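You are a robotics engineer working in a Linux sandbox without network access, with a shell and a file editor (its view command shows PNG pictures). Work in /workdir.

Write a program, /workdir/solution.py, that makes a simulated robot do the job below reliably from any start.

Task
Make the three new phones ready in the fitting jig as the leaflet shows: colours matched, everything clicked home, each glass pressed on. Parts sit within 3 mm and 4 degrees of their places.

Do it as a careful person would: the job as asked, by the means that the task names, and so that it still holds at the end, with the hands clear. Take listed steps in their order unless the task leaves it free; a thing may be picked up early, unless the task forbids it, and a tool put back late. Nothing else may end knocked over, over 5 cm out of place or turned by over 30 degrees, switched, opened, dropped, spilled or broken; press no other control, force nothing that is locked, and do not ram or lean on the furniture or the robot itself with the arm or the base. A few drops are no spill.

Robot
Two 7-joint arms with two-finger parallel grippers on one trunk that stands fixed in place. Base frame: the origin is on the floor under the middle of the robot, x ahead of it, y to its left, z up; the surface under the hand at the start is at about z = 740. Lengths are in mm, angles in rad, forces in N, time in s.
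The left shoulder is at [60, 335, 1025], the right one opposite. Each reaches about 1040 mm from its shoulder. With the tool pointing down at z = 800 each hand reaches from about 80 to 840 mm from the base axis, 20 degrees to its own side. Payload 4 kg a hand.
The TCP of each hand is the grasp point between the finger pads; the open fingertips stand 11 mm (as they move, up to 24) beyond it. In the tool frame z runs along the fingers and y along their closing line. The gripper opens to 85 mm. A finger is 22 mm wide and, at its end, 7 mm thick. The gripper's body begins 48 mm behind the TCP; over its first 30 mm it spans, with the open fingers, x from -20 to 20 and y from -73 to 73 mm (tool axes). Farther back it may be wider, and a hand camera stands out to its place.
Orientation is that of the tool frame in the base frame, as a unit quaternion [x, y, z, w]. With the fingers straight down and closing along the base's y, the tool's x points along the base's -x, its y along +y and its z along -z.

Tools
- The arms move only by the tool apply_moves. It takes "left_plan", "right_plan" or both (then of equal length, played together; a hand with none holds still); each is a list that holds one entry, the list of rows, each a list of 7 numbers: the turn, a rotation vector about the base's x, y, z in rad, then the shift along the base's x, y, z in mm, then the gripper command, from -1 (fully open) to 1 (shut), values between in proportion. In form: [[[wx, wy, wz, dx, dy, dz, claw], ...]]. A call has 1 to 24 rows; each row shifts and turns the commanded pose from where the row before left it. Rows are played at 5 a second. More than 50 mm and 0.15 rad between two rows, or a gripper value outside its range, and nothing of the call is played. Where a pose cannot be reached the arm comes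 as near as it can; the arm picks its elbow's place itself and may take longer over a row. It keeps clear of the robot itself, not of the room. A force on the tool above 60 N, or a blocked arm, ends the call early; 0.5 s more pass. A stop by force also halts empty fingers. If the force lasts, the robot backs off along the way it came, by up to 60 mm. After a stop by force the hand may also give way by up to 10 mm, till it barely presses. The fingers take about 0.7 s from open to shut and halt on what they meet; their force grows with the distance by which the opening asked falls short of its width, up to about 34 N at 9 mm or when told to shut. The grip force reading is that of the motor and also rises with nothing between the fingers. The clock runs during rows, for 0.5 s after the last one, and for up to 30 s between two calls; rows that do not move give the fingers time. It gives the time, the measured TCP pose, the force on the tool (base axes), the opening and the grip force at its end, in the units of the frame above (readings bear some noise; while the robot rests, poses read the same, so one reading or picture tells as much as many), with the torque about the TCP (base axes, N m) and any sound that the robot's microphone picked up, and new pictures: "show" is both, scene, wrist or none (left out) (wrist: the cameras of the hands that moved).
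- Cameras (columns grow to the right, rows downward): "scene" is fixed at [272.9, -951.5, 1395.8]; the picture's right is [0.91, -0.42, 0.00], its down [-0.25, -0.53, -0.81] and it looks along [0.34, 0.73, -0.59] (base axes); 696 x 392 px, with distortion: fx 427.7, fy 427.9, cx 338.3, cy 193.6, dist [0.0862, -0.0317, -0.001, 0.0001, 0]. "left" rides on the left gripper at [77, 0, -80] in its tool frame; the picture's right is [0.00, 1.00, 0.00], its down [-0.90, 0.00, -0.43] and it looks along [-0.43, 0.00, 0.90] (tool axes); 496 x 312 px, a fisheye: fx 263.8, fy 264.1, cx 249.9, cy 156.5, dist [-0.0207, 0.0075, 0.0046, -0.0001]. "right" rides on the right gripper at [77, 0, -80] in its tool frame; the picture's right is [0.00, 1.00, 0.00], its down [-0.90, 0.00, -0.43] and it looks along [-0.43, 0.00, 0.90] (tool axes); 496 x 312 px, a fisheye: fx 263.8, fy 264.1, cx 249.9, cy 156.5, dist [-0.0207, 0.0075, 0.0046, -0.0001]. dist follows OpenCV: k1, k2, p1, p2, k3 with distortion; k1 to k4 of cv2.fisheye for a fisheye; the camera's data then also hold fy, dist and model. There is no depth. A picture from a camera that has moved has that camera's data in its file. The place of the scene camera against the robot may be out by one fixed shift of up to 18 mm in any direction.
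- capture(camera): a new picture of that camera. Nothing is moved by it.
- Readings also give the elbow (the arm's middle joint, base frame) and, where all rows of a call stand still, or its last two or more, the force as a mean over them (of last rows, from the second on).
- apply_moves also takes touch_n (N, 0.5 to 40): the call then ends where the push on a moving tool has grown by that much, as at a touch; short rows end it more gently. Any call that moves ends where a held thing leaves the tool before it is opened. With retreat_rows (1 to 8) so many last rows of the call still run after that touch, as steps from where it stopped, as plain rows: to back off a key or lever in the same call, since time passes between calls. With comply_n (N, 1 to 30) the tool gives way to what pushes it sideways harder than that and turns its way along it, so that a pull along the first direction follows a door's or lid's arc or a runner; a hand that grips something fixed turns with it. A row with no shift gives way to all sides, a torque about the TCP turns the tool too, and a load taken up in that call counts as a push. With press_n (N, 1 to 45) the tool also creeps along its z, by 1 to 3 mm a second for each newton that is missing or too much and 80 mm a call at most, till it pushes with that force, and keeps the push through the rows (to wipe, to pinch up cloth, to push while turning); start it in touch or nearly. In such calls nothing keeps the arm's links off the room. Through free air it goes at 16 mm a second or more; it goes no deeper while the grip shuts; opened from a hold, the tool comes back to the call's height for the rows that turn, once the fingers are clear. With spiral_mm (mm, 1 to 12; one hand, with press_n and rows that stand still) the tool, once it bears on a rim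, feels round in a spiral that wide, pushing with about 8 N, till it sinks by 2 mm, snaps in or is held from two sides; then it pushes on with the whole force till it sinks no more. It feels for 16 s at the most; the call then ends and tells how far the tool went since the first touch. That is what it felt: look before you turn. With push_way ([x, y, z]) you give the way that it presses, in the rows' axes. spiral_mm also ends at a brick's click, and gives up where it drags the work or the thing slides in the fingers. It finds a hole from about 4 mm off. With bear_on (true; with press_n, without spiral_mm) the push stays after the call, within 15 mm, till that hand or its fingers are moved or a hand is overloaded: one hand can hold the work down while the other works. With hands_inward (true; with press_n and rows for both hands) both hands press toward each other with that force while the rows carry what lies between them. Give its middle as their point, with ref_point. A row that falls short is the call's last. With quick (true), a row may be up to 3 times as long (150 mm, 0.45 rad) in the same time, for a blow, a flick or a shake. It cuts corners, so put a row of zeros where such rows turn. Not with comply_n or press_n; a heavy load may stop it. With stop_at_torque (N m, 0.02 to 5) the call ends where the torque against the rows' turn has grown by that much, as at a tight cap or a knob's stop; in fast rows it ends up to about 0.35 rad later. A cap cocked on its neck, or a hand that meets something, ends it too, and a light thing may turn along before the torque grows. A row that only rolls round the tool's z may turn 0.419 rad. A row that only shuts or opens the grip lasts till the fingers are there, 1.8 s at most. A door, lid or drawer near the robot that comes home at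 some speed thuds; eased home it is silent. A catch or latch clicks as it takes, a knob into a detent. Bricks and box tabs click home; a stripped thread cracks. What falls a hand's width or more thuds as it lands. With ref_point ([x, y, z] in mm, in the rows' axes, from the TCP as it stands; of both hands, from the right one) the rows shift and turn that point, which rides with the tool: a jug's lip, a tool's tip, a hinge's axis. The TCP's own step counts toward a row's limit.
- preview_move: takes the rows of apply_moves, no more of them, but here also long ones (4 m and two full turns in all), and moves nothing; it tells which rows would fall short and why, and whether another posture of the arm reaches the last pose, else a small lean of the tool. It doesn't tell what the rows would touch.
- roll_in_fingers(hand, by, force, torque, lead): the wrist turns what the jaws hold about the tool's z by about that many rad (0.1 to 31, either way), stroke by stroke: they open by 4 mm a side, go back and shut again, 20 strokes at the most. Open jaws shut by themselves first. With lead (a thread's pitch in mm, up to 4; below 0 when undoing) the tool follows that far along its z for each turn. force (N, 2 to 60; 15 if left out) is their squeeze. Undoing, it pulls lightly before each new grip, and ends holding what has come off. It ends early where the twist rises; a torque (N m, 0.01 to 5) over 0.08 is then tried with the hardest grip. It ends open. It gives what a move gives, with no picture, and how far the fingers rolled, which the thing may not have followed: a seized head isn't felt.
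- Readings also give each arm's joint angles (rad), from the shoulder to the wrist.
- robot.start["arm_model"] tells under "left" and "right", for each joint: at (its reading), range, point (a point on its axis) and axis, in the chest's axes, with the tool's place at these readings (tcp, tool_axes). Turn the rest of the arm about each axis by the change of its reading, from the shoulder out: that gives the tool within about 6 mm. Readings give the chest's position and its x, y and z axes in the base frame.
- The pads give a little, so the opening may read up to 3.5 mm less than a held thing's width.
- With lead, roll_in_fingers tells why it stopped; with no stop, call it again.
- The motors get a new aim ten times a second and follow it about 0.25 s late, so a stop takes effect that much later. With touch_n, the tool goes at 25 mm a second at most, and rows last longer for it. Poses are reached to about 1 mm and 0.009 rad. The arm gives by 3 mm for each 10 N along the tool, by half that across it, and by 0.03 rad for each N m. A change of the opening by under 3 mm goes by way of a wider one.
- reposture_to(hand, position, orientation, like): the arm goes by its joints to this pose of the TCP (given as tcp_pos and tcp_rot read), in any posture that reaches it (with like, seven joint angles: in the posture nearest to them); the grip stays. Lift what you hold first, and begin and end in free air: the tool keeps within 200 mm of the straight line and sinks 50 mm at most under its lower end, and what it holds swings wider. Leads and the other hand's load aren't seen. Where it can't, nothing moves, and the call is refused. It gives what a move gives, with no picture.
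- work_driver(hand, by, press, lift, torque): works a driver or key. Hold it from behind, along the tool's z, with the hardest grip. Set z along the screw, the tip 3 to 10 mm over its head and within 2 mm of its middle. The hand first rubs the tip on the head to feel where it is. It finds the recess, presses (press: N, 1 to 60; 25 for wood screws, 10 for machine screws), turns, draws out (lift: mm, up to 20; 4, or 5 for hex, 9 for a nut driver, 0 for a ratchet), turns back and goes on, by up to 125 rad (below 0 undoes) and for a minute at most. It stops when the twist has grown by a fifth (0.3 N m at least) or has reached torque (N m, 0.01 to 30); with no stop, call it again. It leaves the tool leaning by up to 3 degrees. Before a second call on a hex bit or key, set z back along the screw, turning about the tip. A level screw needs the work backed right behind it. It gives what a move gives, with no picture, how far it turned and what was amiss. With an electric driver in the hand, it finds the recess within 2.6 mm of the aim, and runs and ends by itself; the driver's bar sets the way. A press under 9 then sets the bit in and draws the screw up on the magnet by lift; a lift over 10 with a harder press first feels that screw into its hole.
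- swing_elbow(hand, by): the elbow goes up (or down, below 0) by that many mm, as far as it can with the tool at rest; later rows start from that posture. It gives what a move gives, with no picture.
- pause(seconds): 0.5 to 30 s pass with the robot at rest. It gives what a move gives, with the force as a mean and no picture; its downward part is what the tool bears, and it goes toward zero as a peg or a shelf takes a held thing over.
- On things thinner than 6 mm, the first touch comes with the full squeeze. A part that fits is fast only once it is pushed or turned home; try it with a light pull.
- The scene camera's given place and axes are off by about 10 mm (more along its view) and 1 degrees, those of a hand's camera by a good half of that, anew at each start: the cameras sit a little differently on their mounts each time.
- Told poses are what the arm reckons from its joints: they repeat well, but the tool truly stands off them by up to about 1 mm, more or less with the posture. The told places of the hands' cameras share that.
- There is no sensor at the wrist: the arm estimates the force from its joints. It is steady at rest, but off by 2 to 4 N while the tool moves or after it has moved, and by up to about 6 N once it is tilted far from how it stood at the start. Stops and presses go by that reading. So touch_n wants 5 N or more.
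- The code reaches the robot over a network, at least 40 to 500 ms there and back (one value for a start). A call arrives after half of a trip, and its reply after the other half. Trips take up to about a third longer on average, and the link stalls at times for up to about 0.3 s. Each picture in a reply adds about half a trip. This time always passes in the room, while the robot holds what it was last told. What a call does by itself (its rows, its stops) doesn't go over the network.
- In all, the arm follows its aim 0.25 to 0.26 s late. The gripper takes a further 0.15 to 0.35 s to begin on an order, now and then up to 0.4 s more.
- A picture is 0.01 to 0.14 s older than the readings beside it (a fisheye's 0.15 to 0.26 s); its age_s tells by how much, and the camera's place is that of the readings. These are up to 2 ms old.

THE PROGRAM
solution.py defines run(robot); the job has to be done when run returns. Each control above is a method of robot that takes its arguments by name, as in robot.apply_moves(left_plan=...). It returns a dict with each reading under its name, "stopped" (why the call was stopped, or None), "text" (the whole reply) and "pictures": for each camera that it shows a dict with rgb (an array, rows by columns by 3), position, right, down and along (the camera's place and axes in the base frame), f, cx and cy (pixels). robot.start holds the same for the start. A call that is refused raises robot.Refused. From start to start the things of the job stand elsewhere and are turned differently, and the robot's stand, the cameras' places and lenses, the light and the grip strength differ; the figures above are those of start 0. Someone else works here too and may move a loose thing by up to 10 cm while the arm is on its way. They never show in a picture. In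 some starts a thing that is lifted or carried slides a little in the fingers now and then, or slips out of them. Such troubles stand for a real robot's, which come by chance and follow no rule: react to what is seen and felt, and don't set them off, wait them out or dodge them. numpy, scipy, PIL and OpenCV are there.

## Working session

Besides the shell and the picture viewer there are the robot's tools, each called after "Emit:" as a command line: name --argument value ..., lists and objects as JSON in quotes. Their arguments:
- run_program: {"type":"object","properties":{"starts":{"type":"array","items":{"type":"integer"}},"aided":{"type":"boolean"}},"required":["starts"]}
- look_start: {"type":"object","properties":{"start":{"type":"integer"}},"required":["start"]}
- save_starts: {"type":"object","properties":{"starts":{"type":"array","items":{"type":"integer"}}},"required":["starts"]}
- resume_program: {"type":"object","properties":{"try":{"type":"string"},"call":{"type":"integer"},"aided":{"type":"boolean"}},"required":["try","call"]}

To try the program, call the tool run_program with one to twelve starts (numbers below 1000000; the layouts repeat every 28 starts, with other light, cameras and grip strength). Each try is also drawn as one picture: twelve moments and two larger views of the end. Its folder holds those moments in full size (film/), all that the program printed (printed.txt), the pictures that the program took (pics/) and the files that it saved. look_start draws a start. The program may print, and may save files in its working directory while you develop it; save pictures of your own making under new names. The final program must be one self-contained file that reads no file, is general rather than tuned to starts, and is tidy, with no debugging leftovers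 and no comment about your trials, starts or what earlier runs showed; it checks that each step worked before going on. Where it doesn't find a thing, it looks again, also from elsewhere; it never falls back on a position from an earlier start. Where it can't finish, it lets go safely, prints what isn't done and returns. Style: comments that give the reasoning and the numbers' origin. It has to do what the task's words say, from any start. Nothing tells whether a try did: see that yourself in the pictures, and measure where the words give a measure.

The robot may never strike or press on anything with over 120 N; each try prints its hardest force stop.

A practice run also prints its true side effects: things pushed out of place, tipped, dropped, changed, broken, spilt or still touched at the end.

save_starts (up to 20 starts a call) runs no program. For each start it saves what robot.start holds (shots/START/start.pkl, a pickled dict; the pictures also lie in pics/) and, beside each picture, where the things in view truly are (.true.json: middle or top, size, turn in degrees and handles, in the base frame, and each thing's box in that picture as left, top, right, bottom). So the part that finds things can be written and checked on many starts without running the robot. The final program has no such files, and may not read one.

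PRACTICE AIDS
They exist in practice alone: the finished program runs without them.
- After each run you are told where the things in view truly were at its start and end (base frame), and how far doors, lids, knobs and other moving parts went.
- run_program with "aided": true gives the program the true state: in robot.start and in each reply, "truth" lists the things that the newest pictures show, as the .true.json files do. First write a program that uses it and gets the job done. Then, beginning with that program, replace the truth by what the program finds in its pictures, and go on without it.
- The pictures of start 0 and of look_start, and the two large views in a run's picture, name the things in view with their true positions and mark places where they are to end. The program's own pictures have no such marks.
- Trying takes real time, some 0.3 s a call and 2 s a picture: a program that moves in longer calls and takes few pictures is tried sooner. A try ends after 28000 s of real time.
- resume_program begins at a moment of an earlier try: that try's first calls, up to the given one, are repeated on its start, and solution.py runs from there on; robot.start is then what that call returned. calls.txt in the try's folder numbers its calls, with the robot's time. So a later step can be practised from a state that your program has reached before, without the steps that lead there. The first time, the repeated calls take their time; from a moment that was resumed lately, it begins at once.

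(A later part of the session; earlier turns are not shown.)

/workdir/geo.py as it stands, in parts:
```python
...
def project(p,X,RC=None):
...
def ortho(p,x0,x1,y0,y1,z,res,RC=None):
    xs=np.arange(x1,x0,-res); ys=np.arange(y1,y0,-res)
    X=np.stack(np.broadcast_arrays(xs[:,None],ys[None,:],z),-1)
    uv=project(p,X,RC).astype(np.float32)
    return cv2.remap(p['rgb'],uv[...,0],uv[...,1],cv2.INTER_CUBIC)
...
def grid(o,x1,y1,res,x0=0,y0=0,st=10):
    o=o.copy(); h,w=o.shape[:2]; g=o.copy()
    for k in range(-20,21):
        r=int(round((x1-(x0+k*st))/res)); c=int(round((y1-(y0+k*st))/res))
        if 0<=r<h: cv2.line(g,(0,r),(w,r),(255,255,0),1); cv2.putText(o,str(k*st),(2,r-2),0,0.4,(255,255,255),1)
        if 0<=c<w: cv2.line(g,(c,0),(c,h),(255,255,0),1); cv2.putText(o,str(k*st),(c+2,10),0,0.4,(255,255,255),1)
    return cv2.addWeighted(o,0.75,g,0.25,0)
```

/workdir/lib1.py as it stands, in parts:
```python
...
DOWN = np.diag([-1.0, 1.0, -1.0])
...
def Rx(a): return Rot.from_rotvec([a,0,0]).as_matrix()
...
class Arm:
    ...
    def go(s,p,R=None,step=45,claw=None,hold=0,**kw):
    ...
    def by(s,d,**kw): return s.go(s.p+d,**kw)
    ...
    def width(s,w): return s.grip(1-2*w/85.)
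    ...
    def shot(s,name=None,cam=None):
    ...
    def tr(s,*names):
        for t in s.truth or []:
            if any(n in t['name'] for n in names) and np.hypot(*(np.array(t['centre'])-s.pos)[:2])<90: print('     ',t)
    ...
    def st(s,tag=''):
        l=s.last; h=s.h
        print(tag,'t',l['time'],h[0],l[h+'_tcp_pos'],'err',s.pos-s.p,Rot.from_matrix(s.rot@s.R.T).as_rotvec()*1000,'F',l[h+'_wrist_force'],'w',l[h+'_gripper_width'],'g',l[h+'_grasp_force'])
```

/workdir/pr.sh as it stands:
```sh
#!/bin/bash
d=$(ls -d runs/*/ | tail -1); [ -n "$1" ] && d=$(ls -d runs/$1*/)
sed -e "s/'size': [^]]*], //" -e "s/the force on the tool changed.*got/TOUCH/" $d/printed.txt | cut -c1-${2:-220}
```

```bash
cd /workdir; ./pr.sh; cat lib1.py > solution.py; cat >> solution.py <<'E'
def run(robot):
    a=Arm(robot,'left'); a.st()
    for t in (22,18,14,11,8,5):
        R=Rx(np.radians(t))@DOWN
        pin=np.array([645,97.5,762.])
        a.go(pin-R[:,2]*37.8,R,step=15,hold=2)
        a.by([0,0,-15],step=1,touch_n=7); a.st('touch %g'%t)
        if 'snap' in a.last['text']: break
    a.shot(); a.tr('button')
    a.width(24); a.by([0,0,30],hold=2); a.shot(); a.tr('button')
E
```

```text
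 t 129.2 l [645.0, 98.3, 800.5] err [0. 0. 0.] [0. 0. 0.] F [1.8, 1.2, 2.0] w 14.0 g 35.7
   >> ["stopped in row 9 (left hand): TOUCH"]
touch 3.5 t 134.6 l [646.0, 100.4, 796.6] err [ 1.  -0.7  0. ] [-0.96  1.76 -2.9 ] F [0.7, -0.6, 1.9] w 14.0 g 36.1
   >> ['heard: snap', "stopped in row 15 (left hand): TOUCH"]
touch 3 t 139.8 l [644.9, 98.3, 791.0] err [0. 0. 0.] [-1.75 -0.96 -1.15] F [1.5, -1.8, 0.6] w 14.0 g 36.4
      {'name': 'strap button', 'centre': [645.0, 98.0, 763.0], 'yaw': -32.0, 'tilt': 0, 'foot_top_z': [753.0, 773.0]}
      {'name': 'strap button', 'centre': [667.0, 127.0, 750.0], 'yaw': 37.0, 'tilt': 12, 'foot_top_z': [739.0, 762.0]}
```

Emit:
resume_program --try "009_start2" --call 78 --aided true

```text
start 2: the program ran to its end; ended at 162 s after 16 calls; force stops 0; side effects: none; picture: runs/011_start2/film.png
truly, at the start (base frame, mm): compact case middle [554.0, 193.0, 743.0], turned -88.0 degrees; screen glass middle [710.0, -250.0, 757.0], turned -88.0 degrees; compact case middle [549.0, 406.0, 743.0], turned -73.0 degrees; screen glass middle [767.0, -465.0, 755.0], turned 137.0 degrees; compact case middle [522.0, 295.0, 743.0], turned -86.0 degrees; screen glass middle [608.0, -522.0, 749.0], turned -71.0 degrees; compact phone middle [712.0, 373.0, 755.0], turned -90.0 degrees; front bumper middle [564.0, -232.0, 754.0], turned -90.0 degrees; strap button middle [454.0, 113.0, 750.0], turned 71.0 degrees; compact phone middle [712.0, 285.0, 755.0], turned -90.0 degrees; front bumper middle [564.0, -322.0, 754.0], turned -90.0 degrees; strap button middle [670.0, -128.0, 750.0], turned -49.0 degrees; compact phone middle [712.0, 197.0, 755.0], turned -90.0 degrees; front bumper middle [564.0, -412.0, 754.0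], turned -90.0 degrees; strap button middle [667.0, 127.0, 750.0], turned 37.0 degrees; hand strap middle [716.0, -104.0, 748.0]
truly, at the end (base frame, mm): compact case middle [580.0, 85.0, 755.0], turned -91.0 degrees; screen glass middle [573.0, 85.0, 771.0], turned -91.0 degrees; compact case middle [549.0, 406.0, 743.0], turned -73.0 degrees; screen glass middle [767.0, -465.0, 755.0], turned 137.0 degrees; compact case middle [522.0, 295.0, 743.0], turned -86.0 degrees; screen glass middle [608.0, -522.0, 749.0], turned -71.0 degrees; compact phone middle [712.0, 373.0, 755.0], turned -90.0 degrees; front bumper middle [573.0, 85.0, 762.0], turned -91.0 degrees; strap button middle [645.0, 96.0, 764.0], turned -88.0 degrees; compact phone middle [712.0, 285.0, 755.0], turned -90.0 degrees; front bumper middle [564.0, -322.0, 754.0], turned -90.0 degrees; strap button middle [670.0, -128.0, 750.0], turned -49.0 degrees; compact phone middle [573.0, 85.0, 758.0], turned -91.0 degrees; front bumper middle [564.0, -412.0, 754.0], turned -90.0 degrees; strap button middle [667.0, 127.0, 750.0], turned 37.0 degrees; hand strap middle [693.0, 99.0, 751.0]
 t 129.2 l [645.0, 98.3, 800.5] err [0. 0. 0.] [0. 0. 0.] F [1.8, 1.2, 2.0] w 14.0 g 35.7
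   >> ["stopped in row 11 (left hand): the force on the tool changed by as much as was asked; the commanded pose now lies on the row's line, as far along as the tool got"]
touch 22 t 134.1 l [645.4, 83.4, 790.5] err [0.4  0.06 0.  ] [ 2.58  2.35 -1.58] F [0.8, -0.4, 2.8] w 14.0 g 36.1
   >> ["stopped in row 13 (left hand): the force on the tool changed by as much as was asked; the commanded pose now lies on the row's line, as far along as the tool got"]
touch 18 t 139.0 l [645.5, 85.3, 790.9] err [ 0.5  -0.52  0.  ] [ 5.28  0.31 -1.98] F [1.1, 1.6, 1.3] w 14.0 g 36.4
   >> ["stopped in row 12 (left hand): the force on the tool changed by as much as was asked; the commanded pose now lies on the row's line, as far along as the tool got"]
touch 14 t 143.7 l [645.3, 88.2, 791.2] err [ 0.3  -0.16  0.  ] [ 2.38  4.46 -3.48] F [0.5, 1.9, 2.2] w 14.0 g 35.5
   >> ["stopped in row 13 (left hand): the force on the tool changed by as much as was asked; the commanded pose now lies on the row's line, as far along as the tool got"]
touch 11 t 148.4 l [645.3, 90.3, 791.2] err [0.3  0.01 0.  ] [ 2.37  0.38 -3.98] F [0.0, 2.0, 2.7] w 14.0 g 35.7
   >> ["stopped in row 14 (left hand): the force on the tool changed by as much as was asked; the commanded pose now lies on the row's line, as far along as the tool got"]
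touch 8 t 153.4 l [645.8, 91.7, 791.7] err [ 0.8  -0.54  0.  ] [ 4.56  0.28 -3.99] F [0.5, 0.6, 1.7] w 14.0 g 36.0
   >> ["stopped in row 13 (left hand): the force on the tool changed by as much as was asked; the commanded pose now lies on the row's line, as far along as the tool got"]
touch 5 t 158.3 l [645.6, 93.4, 791.7] err [ 0.6  -0.81  0.  ] [ 2.76  4.17 -3.82] F [0.6, -0.1, 2.8] w 14.0 g 36.3
      {'name': 'strap button', 'centre': [645.0, 96.0, 764.0], 'size': [14.0, 14.0, 20.0], 'yaw': -89.0, 'tilt': 6, 'foot_top_z': [753.0, 775.0]}
      {'name': 'strap button', 'centre': [667.0, 127.0, 750.0], 'size': [14.0, 14.0, 20.0], 'yaw': 37.0, 'tilt': 12, 'foot_top_z': [739.0, 762.0]}
      {'name': 'strap button', 'centre': [645.0, 96.0, 764.0], 'size': [14.0, 14.0, 20.0], 'yaw': -88.0, 'tilt': 0, 'foot_top_z': [754.0, 774.0]}
      {'name': 'strap button', 'centre': [667.0, 127.0, 750.0], 'size': [14.0, 14.0, 20.0], 'yaw': 37.0, 'tilt': 12, 'foot_top_z': [739.0, 762.0]}
```

```bash
cd /workdir; ./pr.sh
```

```text
 t 129.2 l [645.0, 98.3, 800.5] err [0. 0. 0.] [0. 0. 0.] F [1.8, 1.2, 2.0] w 14.0 g 35.7
   >> ["stopped in row 11 (left hand): TOUCH"]
touch 22 t 134.1 l [645.4, 83.4, 790.5] err [0.4  0.06 0.  ] [ 2.58  2.35 -1.58] F [0.8, -0.4, 2.8] w 14.0 g 36.1
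   >> ["stopped in row 13 (left hand): TOUCH"]
touch 18 t 139.0 l [645.5, 85.3, 790.9] err [ 0.5  -0.52  0.  ] [ 5.28  0.31 -1.98] F [1.1, 1.6, 1.3] w 14.0 g 36.4
   >> ["stopped in row 12 (left hand): TOUCH"]
touch 14 t 143.7 l [645.3, 88.2, 791.2] err [ 0.3  -0.16  0.  ] [ 2.38  4.46 -3.48] F [0.5, 1.9, 2.2] w 14.0 g 35.5
   >> ["stopped in row 13 (left hand): TOUCH"]
touch 11 t 148.4 l [645.3, 90.3, 791.2] err [0.3  0.01 0.  ] [ 2.37  0.38 -3.98] F [0.0, 2.0, 2.7] w 14.0 g 35.7
   >> ["stopped in row 14 (left hand): TOUCH"]
touch 8 t 153.4 l [645.8, 91.7, 791.7] err [ 0.8  -0.54  0.  ] [ 4.56  0.28 -3.99] F [0.5, 0.6, 1.7] w 14.0 g 36.0
   >> ["stopped in row 13 (left hand): TOUCH"]
touch 5 t 158.3 l [645.6, 93.4, 791.7] err [ 0.6  -0.81  0.  ] [ 2.76  4.17 -3.82] F [0.6, -0.1, 2.8] w 14.0 g 36.3
      {'name': 'strap button', 'centre': [645.0, 96.0, 764.0], 'yaw': -89.0, 'tilt': 6, 'foot_top_z': [753.0, 775.0]}
      {'name': 'strap button', 'centre': [667.0, 127.0, 750.0], 'yaw': 37.0, 'tilt': 12, 'foot_top_z': [739.0, 762.0]}
      {'name': 'strap button', 'centre': [645.0, 96.0, 764.0], 'yaw': -88.0, 'tilt': 0, 'foot_top_z': [754.0, 774.0]}
      {'name': 'strap button', 'centre': [667.0, 127.0, 750.0], 'yaw': 37.0, 'tilt': 12, 'foot_top_z': [739.0, 762.0]}
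```

```bash
cd /workdir
python3 - <<'E'
from geo import *
import glob
for f in sorted(glob.glob('runs/003_start0/*.pkl')):
    d=pickle.load(open(f,'rb'))
    for t in d['truth'] or []:
        if t['name']=='leaflet': print(t)
ims=[]
for s in (0,2,3,6,10,15,18,19):
    d=pickle.load(open(f'shots/{s}/start.pkl','rb'))
    o=ortho(d['pictures']['scene'],150,1150,-850,750,740,3.3)
    ims.append(grid(o,1150,750,3.3,0,0,100))
cv2.imwrite('v/a.png',np.vstack([np.hstack(ims[:4]),np.hstack(ims[4:])])[:,:,::-1])
# leaflet corners by triangulation from run 003 (pictures rotated 180, x2)
P={k:pickle.load(open(f'runs/003_start0/leaf{k}.pkl','rb'))['pic'] for k in range(6)}
def px(k,x,y): 
    x-=992*(k%2); y-=624*(k//2); return np.array([495-(x-0.5)/2,311-(y-0.5)/2])
from scipy.optimize import least_squares
for name,obs in dict(bl=[(0,245,498),(1,1093,525),(2,67,1050),(3,1192,1166),(4,165,1690),(5,1315,1813)],br=[(0,830,487),(1,1772,547),(2,818,1064),(3,1873,1148),(4,918,1676),(5,1945,1748)],top23=[(0,557,87),(1,1398,47),(3,1566,668)],mid23=[(0,557,297),(1,1393,309),(2,400,776),(3,1567,933),(4,579,1399),(5,1721,1555)]).items():
    r=least_squares(lambda X:np.concatenate([project(P[k],X)-px(k,x,y) for k,x,y in obs]),[850,-100,800.]); print(name,r.x.round(0),np.abs(r.fun).max().round(1))
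E
```

```text
{'name': 'leaflet', 'centre': [896.0, -115.0, 873.0], 'size': [420.0, 193.0, 265.0], 'yaw': -90.0, 'tilt': 0, 'foot_top_z': [740.0, 1005.0]}
{'name': 'leaflet', 'centre': [896.0, -115.0, 873.0], 'size': [420.0, 193.0, 265.0], 'yaw': -90.0, 'tilt': 0, 'foot_top_z': [740.0, 1005.0]}
{'name': 'leaflet', 'centre': [896.0, -115.0, 873.0], 'size': [420.0, 193.0, 265.0], 'yaw': -90.0, 'tilt': 0, 'foot_top_z': [740.0, 1005.0]}
{'name': 'leaflet', 'centre': [896.0, -115.0, 873.0], 'size': [420.0, 193.0, 265.0], 'yaw': -90.0, 'tilt': 0, 'foot_top_z': [740.0, 1005.0]}
{'name': 'leaflet', 'centre': [896.0, -115.0, 873.0], 'size': [420.0, 193.0, 265.0], 'yaw': -90.0, 'tilt': 0, 'foot_top_z': [740.0, 1005.0]}
{'name': 'leaflet', 'centre': [896.0, -115.0, 873.0], 'size': [420.0, 193.0, 265.0], 'yaw': -90.0, 'tilt': 0, 'foot_top_z': [740.0, 1005.0]}
{'name': 'leaflet', 'centre': [896.0, -115.0, 873.0], 'size': [420.0, 193.0, 265.0], 'yaw': -90.0, 'tilt': 0, 'foot_top_z': [740.0, 1005.0]}
bl [798.  91. 744.] 1.4
br [ 794. -330.  748.] 0.8
top23 [ 922. -121.  981.] 0.7
mid23 [ 865. -120.  866.] 0.5
```

View /workdir/v/a.png

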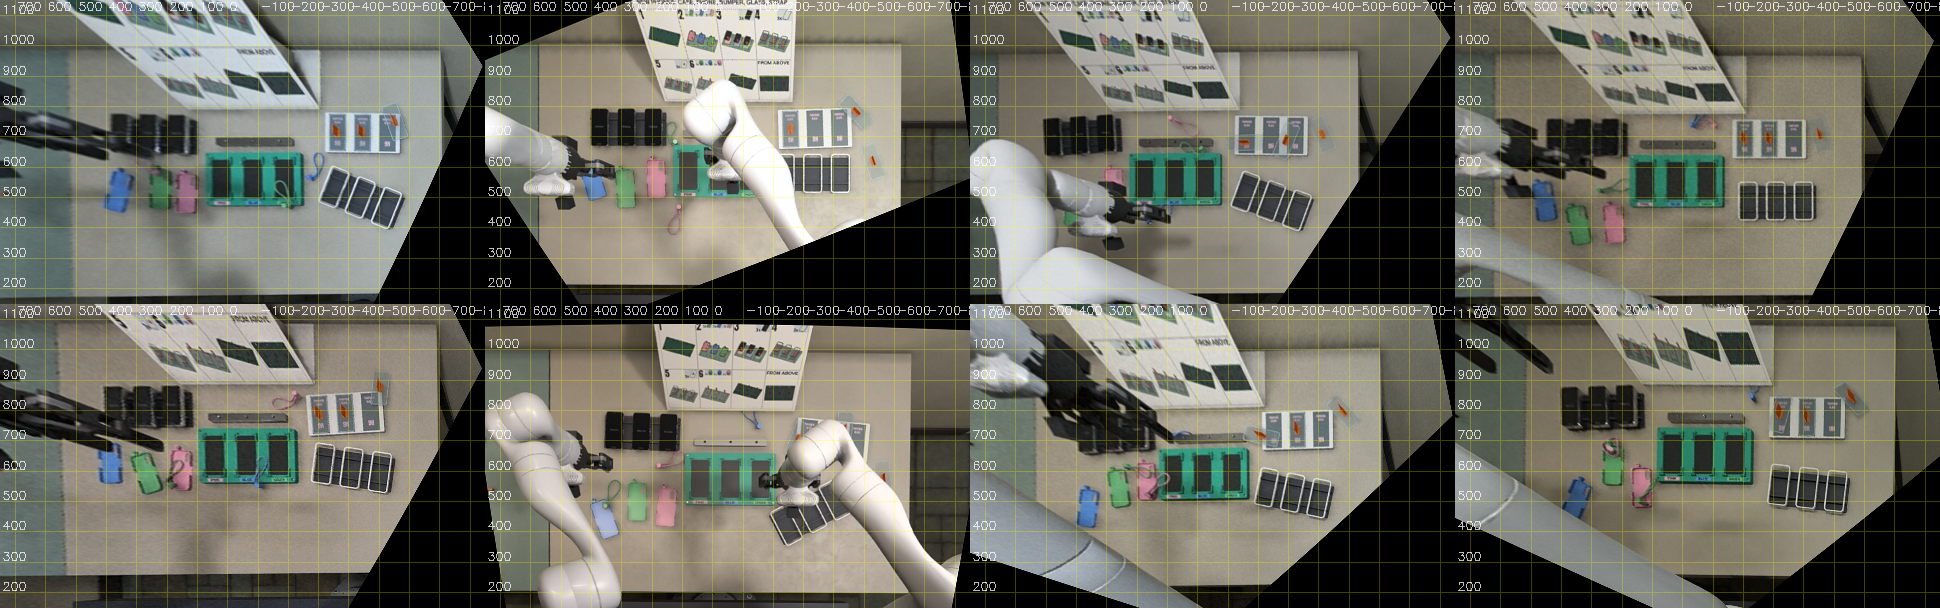

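```bash
cd /workdir; ls -la; cat lib1.py; cat geo.py
```

```text
total 64
drwxr-xr-x  7 agent agent 4096 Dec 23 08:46 .
drwxr-xr-x 22 root  root  4096 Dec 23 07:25 ..
-rw-r--r--  1 agent agent 2904 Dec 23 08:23 calib0.py
-rw-r--r--  1 agent agent 1633 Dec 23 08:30 geo.py
-rw-r--r--  1 agent agent 2330 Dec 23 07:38 lib0.py
-rw-r--r--  1 agent agent 3483 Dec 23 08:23 lib1.py
-rw-r--r--  1 agent agent  565 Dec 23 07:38 mont.py
drwxr-xr-x  2 agent agent 4096 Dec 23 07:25 pics
-rwxr-xr-x  1 agent agent  192 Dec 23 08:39 pr.sh
-rw-r--r--  1 agent agent  277 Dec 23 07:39 rot.py
drwxr-xr-x 12 agent agent 4096 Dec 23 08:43 runs
drwxr-xr-x 22 agent agent 4096 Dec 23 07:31 shots
-rw-r--r--  1 agent agent 3879 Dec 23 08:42 solution.py
drwxr-xr-x  3 agent agent 4096 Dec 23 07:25 start0
drwxr-xr-x  2 agent agent 4096 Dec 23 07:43 v
import numpy as np, cv2, pickle
from scipy.spatial.transform import Rotation as Rot
np.set_printoptions(precision=2,suppress=True,linewidth=160)
DOWN = np.diag([-1.0, 1.0, -1.0])
def Rz(a): return Rot.from_rotvec([0,0,a]).as_matrix()
def Ry(a): return Rot.from_rotvec([0,a,0]).as_matrix()
def Rx(a): return Rot.from_rotvec([a,0,0]).as_matrix()
def down(yaw=0.0): return Rz(yaw)@DOWN
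def reach(w): return float(np.interp(w,[0,14,28,40,50,62,75,85],[23.9,24.2,23.6,22.4,20.8,18.2,14.6,11.0]))
STD=('time','tcp_pos','tcp_rot','wrist_force','mean force','torque','gripper_width','grasp_force','joint angles','elbow','joints allow','chest ')
class Arm:
    def __init__(s, robot, h):
        s.r=robot; s.h=h; s.last=robot.start; s.sync()
        s.claw=1.0 if s.last[h+'_grasp_force']>5 else 1-2*min(85,s.w)/85
    def sync(s): s.p=s.pos.copy(); s.R=s.rot.copy()
    @property
    def pos(s): return np.array(s.last[s.h+'_tcp_pos'],float)
    @property
    def rot(s): return Rot.from_quat(s.last[s.h+'_tcp_rot']).as_matrix()
    @property
    def w(s): return s.last[s.h+'_gripper_width']
    def rows(s,rows,**kw):
        s.last=s.r.apply_moves(**{s.h+'_plan':[[list(map(float,r)) for r in rows]]},**kw)
        for r in rows:
            s.p=s.p+r[3:6]; s.R=Rot.from_rotvec(r[:3]).as_matrix()@s.R
        ex=[x for x in s.last['text'].split('\n') if not any(k in x.split(':')[0] for k in STD)]
        if ex: print('   >>',[e[:260] for e in ex])
        if s.last['stopped'] or 'press_n' in kw:
            ax=s.R[:,2] if 'press_n' in kw else np.array(rows[0][3:6],float)
            if np.linalg.norm(ax)>0:
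                ax=ax/np.linalg.norm(ax); s.p=s.p+ax*((s.pos-s.p)@ax)
            if np.linalg.norm(s.p-s.pos)>1.5 or 'spiral_mm' in kw: s.p=s.pos.copy()
        return s.last
    def go(s,p,R=None,step=45,claw=None,hold=0,**kw):
        if claw is not None: s.claw=claw
        d=np.array(p,float)-s.p
        w=np.zeros(3) if R is None else Rot.from_matrix(R@s.R.T).as_rotvec()
        n=int(max(1,np.ceil(np.linalg.norm(d)/step),np.ceil(np.linalg.norm(w)/0.14)))
        rows=[[*(w/n),*(d/n),s.claw]]*n+[[0,0,0,0,0,0,s.claw]]*hold
        for i in range(0,len(rows),24):
            s.rows(rows[i:i+24],**kw)
            if s.last['stopped']: break
        return s.last
    def by(s,d,**kw): return s.go(s.p+d,**kw)
    def grip(s,c):
        s.claw=c
        return s.rows([[0,0,0,0,0,0,c]])
    def width(s,w): return s.grip(1-2*w/85.)
    def press(s,n,rows=5,**kw): return s.rows([[0,0,0,0,0,0,s.claw]]*rows,press_n=n,**kw)
    def shot(s,name=None,cam=None):
        cam=cam or s.h
        r=s.r.capture(camera=cam)
        p=r['pictures'][cam]
        if name:
            cv2.imwrite(name+'.png',p['rgb'][:,:,::-1])
            pickle.dump({'pic':p,'truth':r.get('truth'),'last':{k:v for k,v in s.last.items() if k!='pictures'}},open(name+'.pkl','wb'))
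        s.truth=r.get('truth')
        return p
    def tr(s,*names):
        for t in s.truth or []:
            if any(n in t['name'] for n in names) and np.hypot(*(np.array(t['centre'])-s.pos)[:2])<90: print('     ',t)
    def look(s,target,dist,R,**kw):
        al=R@np.array([-0.43,0,0.903])
        return s.go(np.array(target)-dist*al-R@np.array([77,0,-80.]),R,**kw)
    def st(s,tag=''):
        l=s.last; h=s.h
        print(tag,'t',l['time'],h[0],l[h+'_tcp_pos'],'err',s.pos-s.p,Rot.from_matrix(s.rot@s.R.T).as_rotvec()*1000,'F',l[h+'_wrist_force'],'w',l[h+'_gripper_width'],'g',l[h+'_grasp_force'])
import numpy as np, cv2, pickle
def cam(p):
    R=np.array([p['right'],p['down'],p['along']],float)
    u,_,vt=np.linalg.svd(R); R=u@vt
    return R,np.array(p['position'],float)
def project(p,X,RC=None):
    R,C=RC or cam(p)
    q=(np.asarray(X,float)-C)@R.T
    k=p['dist']
    if p['model']=='fisheye':
        r=np.hypot(q[...,0],q[...,1])+1e-9
        th=np.arctan2(r,q[...,2]); t2=th*th
        d=th*(1+t2*(k[0]+t2*(k[1]+t2*(k[2]+t2*k[3]))))/r
        x,y=q[...,0]*d,q[...,1]*d
    else:
        a,b=q[...,0]/q[...,2],q[...,1]/q[...,2]; r2=a*a+b*b
        d=1+r2*(k[0]+r2*(k[1]+r2*k[4]))
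        x=a*d+2*k[2]*a*b+k[3]*(r2+2*a*a); y=b*d+k[2]*(r2+2*b*b)+2*k[3]*a*b
    return np.stack([p['f']*x+p['cx'],p['fy']*y+p['cy']],-1)
def ortho(p,x0,x1,y0,y1,z,res,RC=None):
    xs=np.arange(x1,x0,-res); ys=np.arange(y1,y0,-res)
    X=np.stack(np.broadcast_arrays(xs[:,None],ys[None,:],z),-1)
    uv=project(p,X,RC).astype(np.float32)
    return cv2.remap(p['rgb'],uv[...,0],uv[...,1],cv2.INTER_CUBIC)
from scipy.spatial.transform import Rotation as Rot
def RC(p,cal):
    R,C=cam(p); cal=np.array(cal,float)
    return Rot.from_rotvec(cal[3:6]/1000).as_matrix()@R, C+R.T@cal[:3]
def grid(o,x1,y1,res,x0=0,y0=0,st=10):
    o=o.copy(); h,w=o.shape[:2]; g=o.copy()
    for k in range(-20,21):
        r=int(round((x1-(x0+k*st))/res)); c=int(round((y1-(y0+k*st))/res))
        if 0<=r<h: cv2.line(g,(0,r),(w,r),(255,255,0),1); cv2.putText(o,str(k*st),(2,r-2),0,0.4,(255,255,255),1)
        if 0<=c<w: cv2.line(g,(c,0),(c,h),(255,255,0),1); cv2.putText(o,str(k*st),(c+2,10),0,0.4,(255,255,255),1)
    return cv2.addWeighted(o,0.75,g,0.25,0)
```

```bash
cd /workdir; cat calib0.py; cat mont.py; cat pr.sh; ls runs; ls shots; ls shots/0 shots/0/pics; cat shots/0/pics/*scene*.true.json | head -120
```

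```text
from geo import *
from scipy.spatial.transform import Rotation as Rot
from scipy.optimize import least_squares
from scipy.ndimage import map_coordinates
import sys
np.set_printoptions(precision=2,suppress=True,linewidth=160)
def RC(p,cal):
    R,C=cam(p)
    return Rot.from_rotvec(cal[3:6]/1000).as_matrix()@R, C+R.T@cal[:3]
def model(d):
    L,W,P=d; pts=[];nr=[]
    for b in (-1,0,1):
        for s in (-1,1):
            for t in np.linspace(-1,1,21): pts.append([t*38,b*P+s*W/2,0]); nr.append([0,s,0])
            for t in np.linspace(-1,1,11): pts.append([s*L/2,b*P+t*14,0]); nr.append([s,0,0])
    return np.array(pts),np.array(nr,float)
def world(j,pts):
    R=Rot.from_rotvec([j[4]/1000,j[5]/1000,j[3]/1000]).as_matrix()
    return pts@R.T+j[:3]
def feat(p):
    f=p['rgb'].astype(np.float32)
    return f[...,1]-f[...,0], f.mean(2)
def measure(p,rc,X,N,rad):
    uv=project(p,X,rc); T=np.cross(N,[0,0,1.]); t=project(p,X+T*0.5,rc)-uv; t/=np.linalg.norm(t,axis=1)[:,None]
    n=np.stack([-t[:,1],t[:,0]],1); n*=np.sign(((project(p,X+N*.5,rc)-uv)*n).sum(1))[:,None]
    s=np.arange(-rad-3,rad+3.01,0.25)
    F,G=feat(p)
    pr=0;pg=0
    for o in (-1,0,1):
        q=uv[:,None]+n[:,None]*s[None,:,None]+t[:,None]*o
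        pr=pr+map_coordinates(F,[q[...,1],q[...,0]],order=1)/3; pg=pg+map_coordinates(G,[q[...,1],q[...,0]],order=1)/3
    from scipy.ndimage import gaussian_filter1d as gf
    g=gf(pr,3,axis=1,order=1)*4
    g[:,:12]=0; g[:,-12:]=0
    k=g.argmax(1).clip(12,len(s)-13); i=np.arange(len(k))
    if MODE=='lum':
        g=gf(pg,3,axis=1,order=1)*4
        k=np.array([kk-4+g[ii,kk-4:kk+5].argmax() for ii,kk in zip(i,k)]).clip(12,len(s)-13)
    a,b_,c=g[i,k-1],g[i,k],g[i,k+1]
    off=s[k]+0.25*np.clip(0.5*(a-c)/(a-2*b_+c-1e-9),-1,1)
    ok=(b_>6)&(uv[:,0]>8)&(uv[:,0]<487)&(uv[:,1]>8)&(uv[:,1]<303)&(pg[i,k-10]>25)&(pr[i,k+10]>25)&(pr[i,k-10]<20)
    ok&=~((uv[:,1]>200)&(np.abs(np.abs(uv[:,0]-248)-140)<62))
    return uv+n*off[:,None],n,ok
MODE=sys.argv[1]
for h in ('right','left'):
    P=[pickle.load(open(f'runs/005_start2/c_{h}{k}.pkl','rb'))['pic'] for k in range(12)]
    x=np.array([0,0,0,0,0,0, 570,-13,752,0,0,0, 124,60,100.])
    for rad in (14,10,6,3,2,2):
        pts,nr=model(x[12:]); M=[measure(p,RC(p,x),world(x[6:12],pts),nr,rad) for p in P]
        def res(x,split=False):
            pts,_=model(x[12:]); X=world(x[6:12],pts)
            r=[((project(p,X,RC(p,x))-m[0])*m[1]).sum(1)[m[2]] for p,m in zip(P,M)]
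            return r if split else np.concatenate(r)
        x=least_squares(res,x,loss='soft_l1',f_scale=0.5).x
    print(h,x); print([ (len(r),round(float(np.sqrt(np.mean(r**2))),2)) for r in res(x,True)])
    for p,m in zip(P,M):
        pts,_=model(x[12:])
        f=lambda j:((project(p,world(j,pts),RC(p,x))-m[0])*m[1]).sum(1)[m[2]]
        s=least_squares(f,x[6:12],loss='soft_l1',f_scale=0.3); print('  ',s.x-x[6:12],round(np.std(s.fun),2))
import sys, cv2, numpy as np
def mont(files, out, cols=2, scale=1.0):
    ims=[cv2.imread(f) for f in files]
    ims=[cv2.resize(i,None,fx=scale,fy=scale,interpolation=cv2.INTER_CUBIC) for i in ims]
    h=max(i.shape[0] for i in ims); w=max(i.shape[1] for i in ims)
    rows=(len(ims)+cols-1)//cols
    M=np.zeros((rows*h,cols*w,3),np.uint8)
    for k,i in enumerate(ims):
        M[k//cols*h:k//cols*h+i.shape[0],k%cols*w:k%cols*w+i.shape[1]]=i
    cv2.imwrite(out,M)
if __name__=='__main__':
    mont(sys.argv[4:],sys.argv[1],int(sys.argv[2]),float(sys.argv[3]))
#!/bin/bash
d=$(ls -d runs/*/ | tail -1); [ -n "$1" ] && d=$(ls -d runs/$1*/)
sed -e "s/'size': [^]]*], //" -e "s/the force on the tool changed.*got/TOUCH/" $d/printed.txt | cut -c1-${2:-220}
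002_start1
003_start0
004_start0
005_start2
006_start2
007_start2
008_start2
009_start2
010_start2
011_start2
0
1
10
11
12
13
14
15
16
17
18
19
2
3
4
5
6
7
8
9
shots/0:
pics
start.pkl

shots/0/pics:
000_left.json
000_left.png
000_left.true.json
000_right.json
000_right.png
000_right.true.json
000_scene.json
000_scene.png
000_scene.true.json
{"time_s": 0.0, "things": [{"name": "compact case", "centre": [536.0, 108.0, 743.0], "size": [62.0, 142.0, 7.0], "yaw": -93.0, "tilt": 0, "foot_top_z": [740.0, 747.0], "box": [233, 147, 282, 167]}, {"name": "screen glass", "centre": [722.0, -382.0, 757.0], "size": [52.0, 117.0, 19.0], "yaw": -91.0, "tilt": 0, "foot_top_z": [748.0, 767.0], "box": [378, 227, 433, 255]}, {"name": "compact case", "centre": [542.0, 322.0, 743.0], "size": [62.0, 142.0, 7.0], "yaw": -106.0, "tilt": 0, "foot_top_z": [740.0, 747.0], "box": [218, 118, 263, 131]}, {"name": "screen glass", "centre": [721.0, -462.0, 757.0], "size": [52.0, 117.0, 19.0], "yaw": -91.0, "tilt": 0, "foot_top_z": [748.0, 767.0], "box": [397, 249, 456, 282]}, {"name": "compact case", "centre": [550.0, 192.0, 743.0], "size": [62.0, 142.0, 7.0], "yaw": -92.0, "tilt": 0, "foot_top_z": [740.0, 747.0], "box": [230, 133, 277, 152]}, {"name": "screen glass", "centre": [756.0, -567.0, 757.0], "size": [52.0, 117.0, 19.0], "yaw": -71.0, "tilt": 0, "foot_top_z": [748.0, 767.0], "box": [445, 273, 501, 321]}, {"name": "compact phone", "centre": [715.0, 288.0, 755.0], "size": [57.0, 122.0, 8.0], "yaw": -91.0, "tilt": 0, "foot_top_z": [751.0, 759.0], "box": [274, 107, 314, 121]}, {"name": "front bumper", "centre": [543.0, -374.0, 754.0], "size": [62.0, 127.0, 5.0], "yaw": -112.0, "tilt": 0, "foot_top_z": [751.0, 756.0], "box": [299, 249, 362, 275]}, {"name": "strap button", "centre": [594.0, 190.0, 749.0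], "size": [14.0, 14.0, 20.0], "yaw": -43.0, "tilt": 53, "foot_top_z": [736.0, 762.0], "box": [265, 134, 272, 140]}, {"name": "compact phone", "centre": [713.0, 200.0, 755.0], "size": [57.0, 122.0, 8.0], "yaw": -91.0, "tilt": 0, "foot_top_z": [751.0, 759.0], "box": [286, 118, 324, 135]}, {"name": "front bumper", "centre": [509.0, -457.0, 754.0], "size": [62.0, 127.0, 5.0], "yaw": -112.0, "tilt": 0, "foot_top_z": [751.0, 756.0], "box": [298, 282, 367, 311]}, {"name": "strap button", "centre": [579.0, -292.0, 747.0], "size": [14.0, 14.0, 20.0], "yaw": 164.0, "tilt": 53, "foot_top_z": [735.0, 760.0], "box": [325, 232, 333, 238]}, {"name": "compact phone", "centre": [712.0, 112.0, 755.0], "size": [57.0, 122.0, 8.0], "yaw": -91.0, "tilt": 0, "foot_top_z": [751.0, 759.0], "box": [292, 130, 335, 148]}, {"name": "front bumper", "centre": [475.0, -540.0, 754.0], "size": [62.0, 127.0, 5.0], "yaw": -112.0, "tilt": 0, "foot_top_z": [751.0, 756.0], "box": [297, 320, 373, 356]}, {"name": "strap button", "centre": [483.0, -225.0, 755.0], "size": [14.0, 14.0, 20.0], "yaw": -146.0, "tilt": 9, "foot_top_z": [744.0, 767.0], "box": [275, 222, 282, 230]}, {"name": "hand strap", "centre": [525.0, -216.0, 755.0], "corners": [[484.0, -232.0, 757.0], [491.0, -238.0, 757.0], [562.0, -208.0, 754.0], [551.0, -187.0, 754.0]], "top_z": 758.0, "box": [280, 209, 309, 230]}]}
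```

View /workdir/start0/pics/000_scene.png

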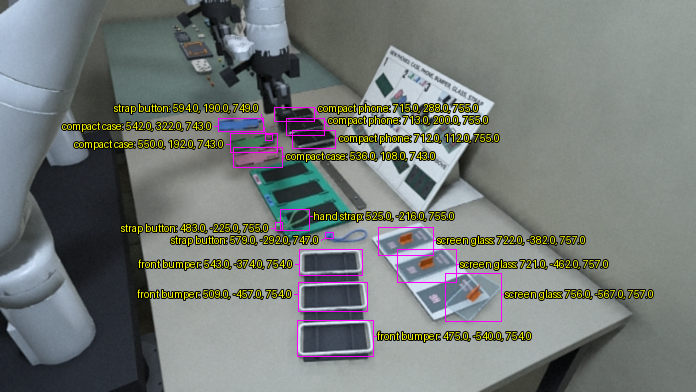

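```bash
cd /workdir; ls runs/003_start0 runs/004_start0 runs/005_start2 v; python3 mont.py v/m.png 2 1.0 shots/0/pics/000_left.png shots/0/pics/000_right.png shots/6/pics/000_left.png shots/6/pics/000_right.png
```

```text
runs/003_start0:
calls.txt
film
film.png
leaf0.pkl
leaf0.png
leaf1.pkl
leaf1.png
leaf2.pkl
leaf2.png
leaf3.pkl
leaf3.png
leaf4.pkl
leaf4.png
leaf5.pkl
leaf5.png
leaf6.pkl
leaf6.png
pics
printed.txt
solution.py

runs/004_start0:
bu0.pkl
bu0.png
bu1.pkl
bu1.png
ca0.pkl
ca0.png
ca1.pkl
ca1.png
ca2.pkl
ca2.png
ca3.pkl
ca3.png
ca4.pkl
ca4.png
ca5.pkl
ca5.png
calls.txt
film
film.png
gl0.pkl
gl0.png
gl1.pkl
gl1.png
gl2.pkl
gl2.png
hold.pkl
hold.png
jig0.pkl
jig0.png
jig1.pkl
jig1.png
jig2.pkl
jig2.png
jig3.pkl
jig3.png
jig4.pkl
jig4.png
jig5.pkl
jig5.png
ph0.pkl
ph0.png
ph1.pkl
ph1.png
pics
printed.txt
solution.py
st0.pkl
st0.png
st1.pkl
st1.png
st2.pkl
st2.png
st3.pkl
st3.png

runs/005_start2:
c_left0.pkl
c_left0.png
c_left1.pkl
c_left1.png
c_left10.pkl
c_left10.png
c_left11.pkl
c_left11.png
c_left2.pkl
c_left2.png
c_left3.pkl
c_left3.png
c_left4.pkl
c_left4.png
c_left5.pkl
c_left5.png
c_left6.pkl
c_left6.png
c_left7.pkl
c_left7.png
c_left8.pkl
c_left8.png
c_left9.pkl
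c_left9.png
c_right0.pkl
c_right0.png
c_right1.pkl
c_right1.png
c_right10.pkl
c_right10.png
c_right11.pkl
c_right11.png
c_right2.pkl
c_right2.png
c_right3.pkl
c_right3.png
c_right4.pkl
c_right4.png
c_right5.pkl
c_right5.png
c_right6.pkl
c_right6.png
c_right7.pkl
c_right7.png
c_right8.pkl
c_right8.png
c_right9.pkl
c_right9.png
calls.txt
f_left0.pkl
f_left0.png
f_left14.pkl
f_left14.png
f_left40.pkl
f_left40.png
f_left62.pkl
f_left62.png
f_left75.pkl
f_left75.png
f_left85.pkl
f_left85.png
f_right0.pkl
f_right0.png
f_right14.pkl
f_right14.png
f_right40.pkl
f_right40.png
f_right62.pkl
f_right62.png
f_right75.pkl
f_right75.png
f_right85.pkl
f_right85.png
film
film.png
pics
printed.txt
solution.py

v:
a.png
b.png
c.png
d.png
```

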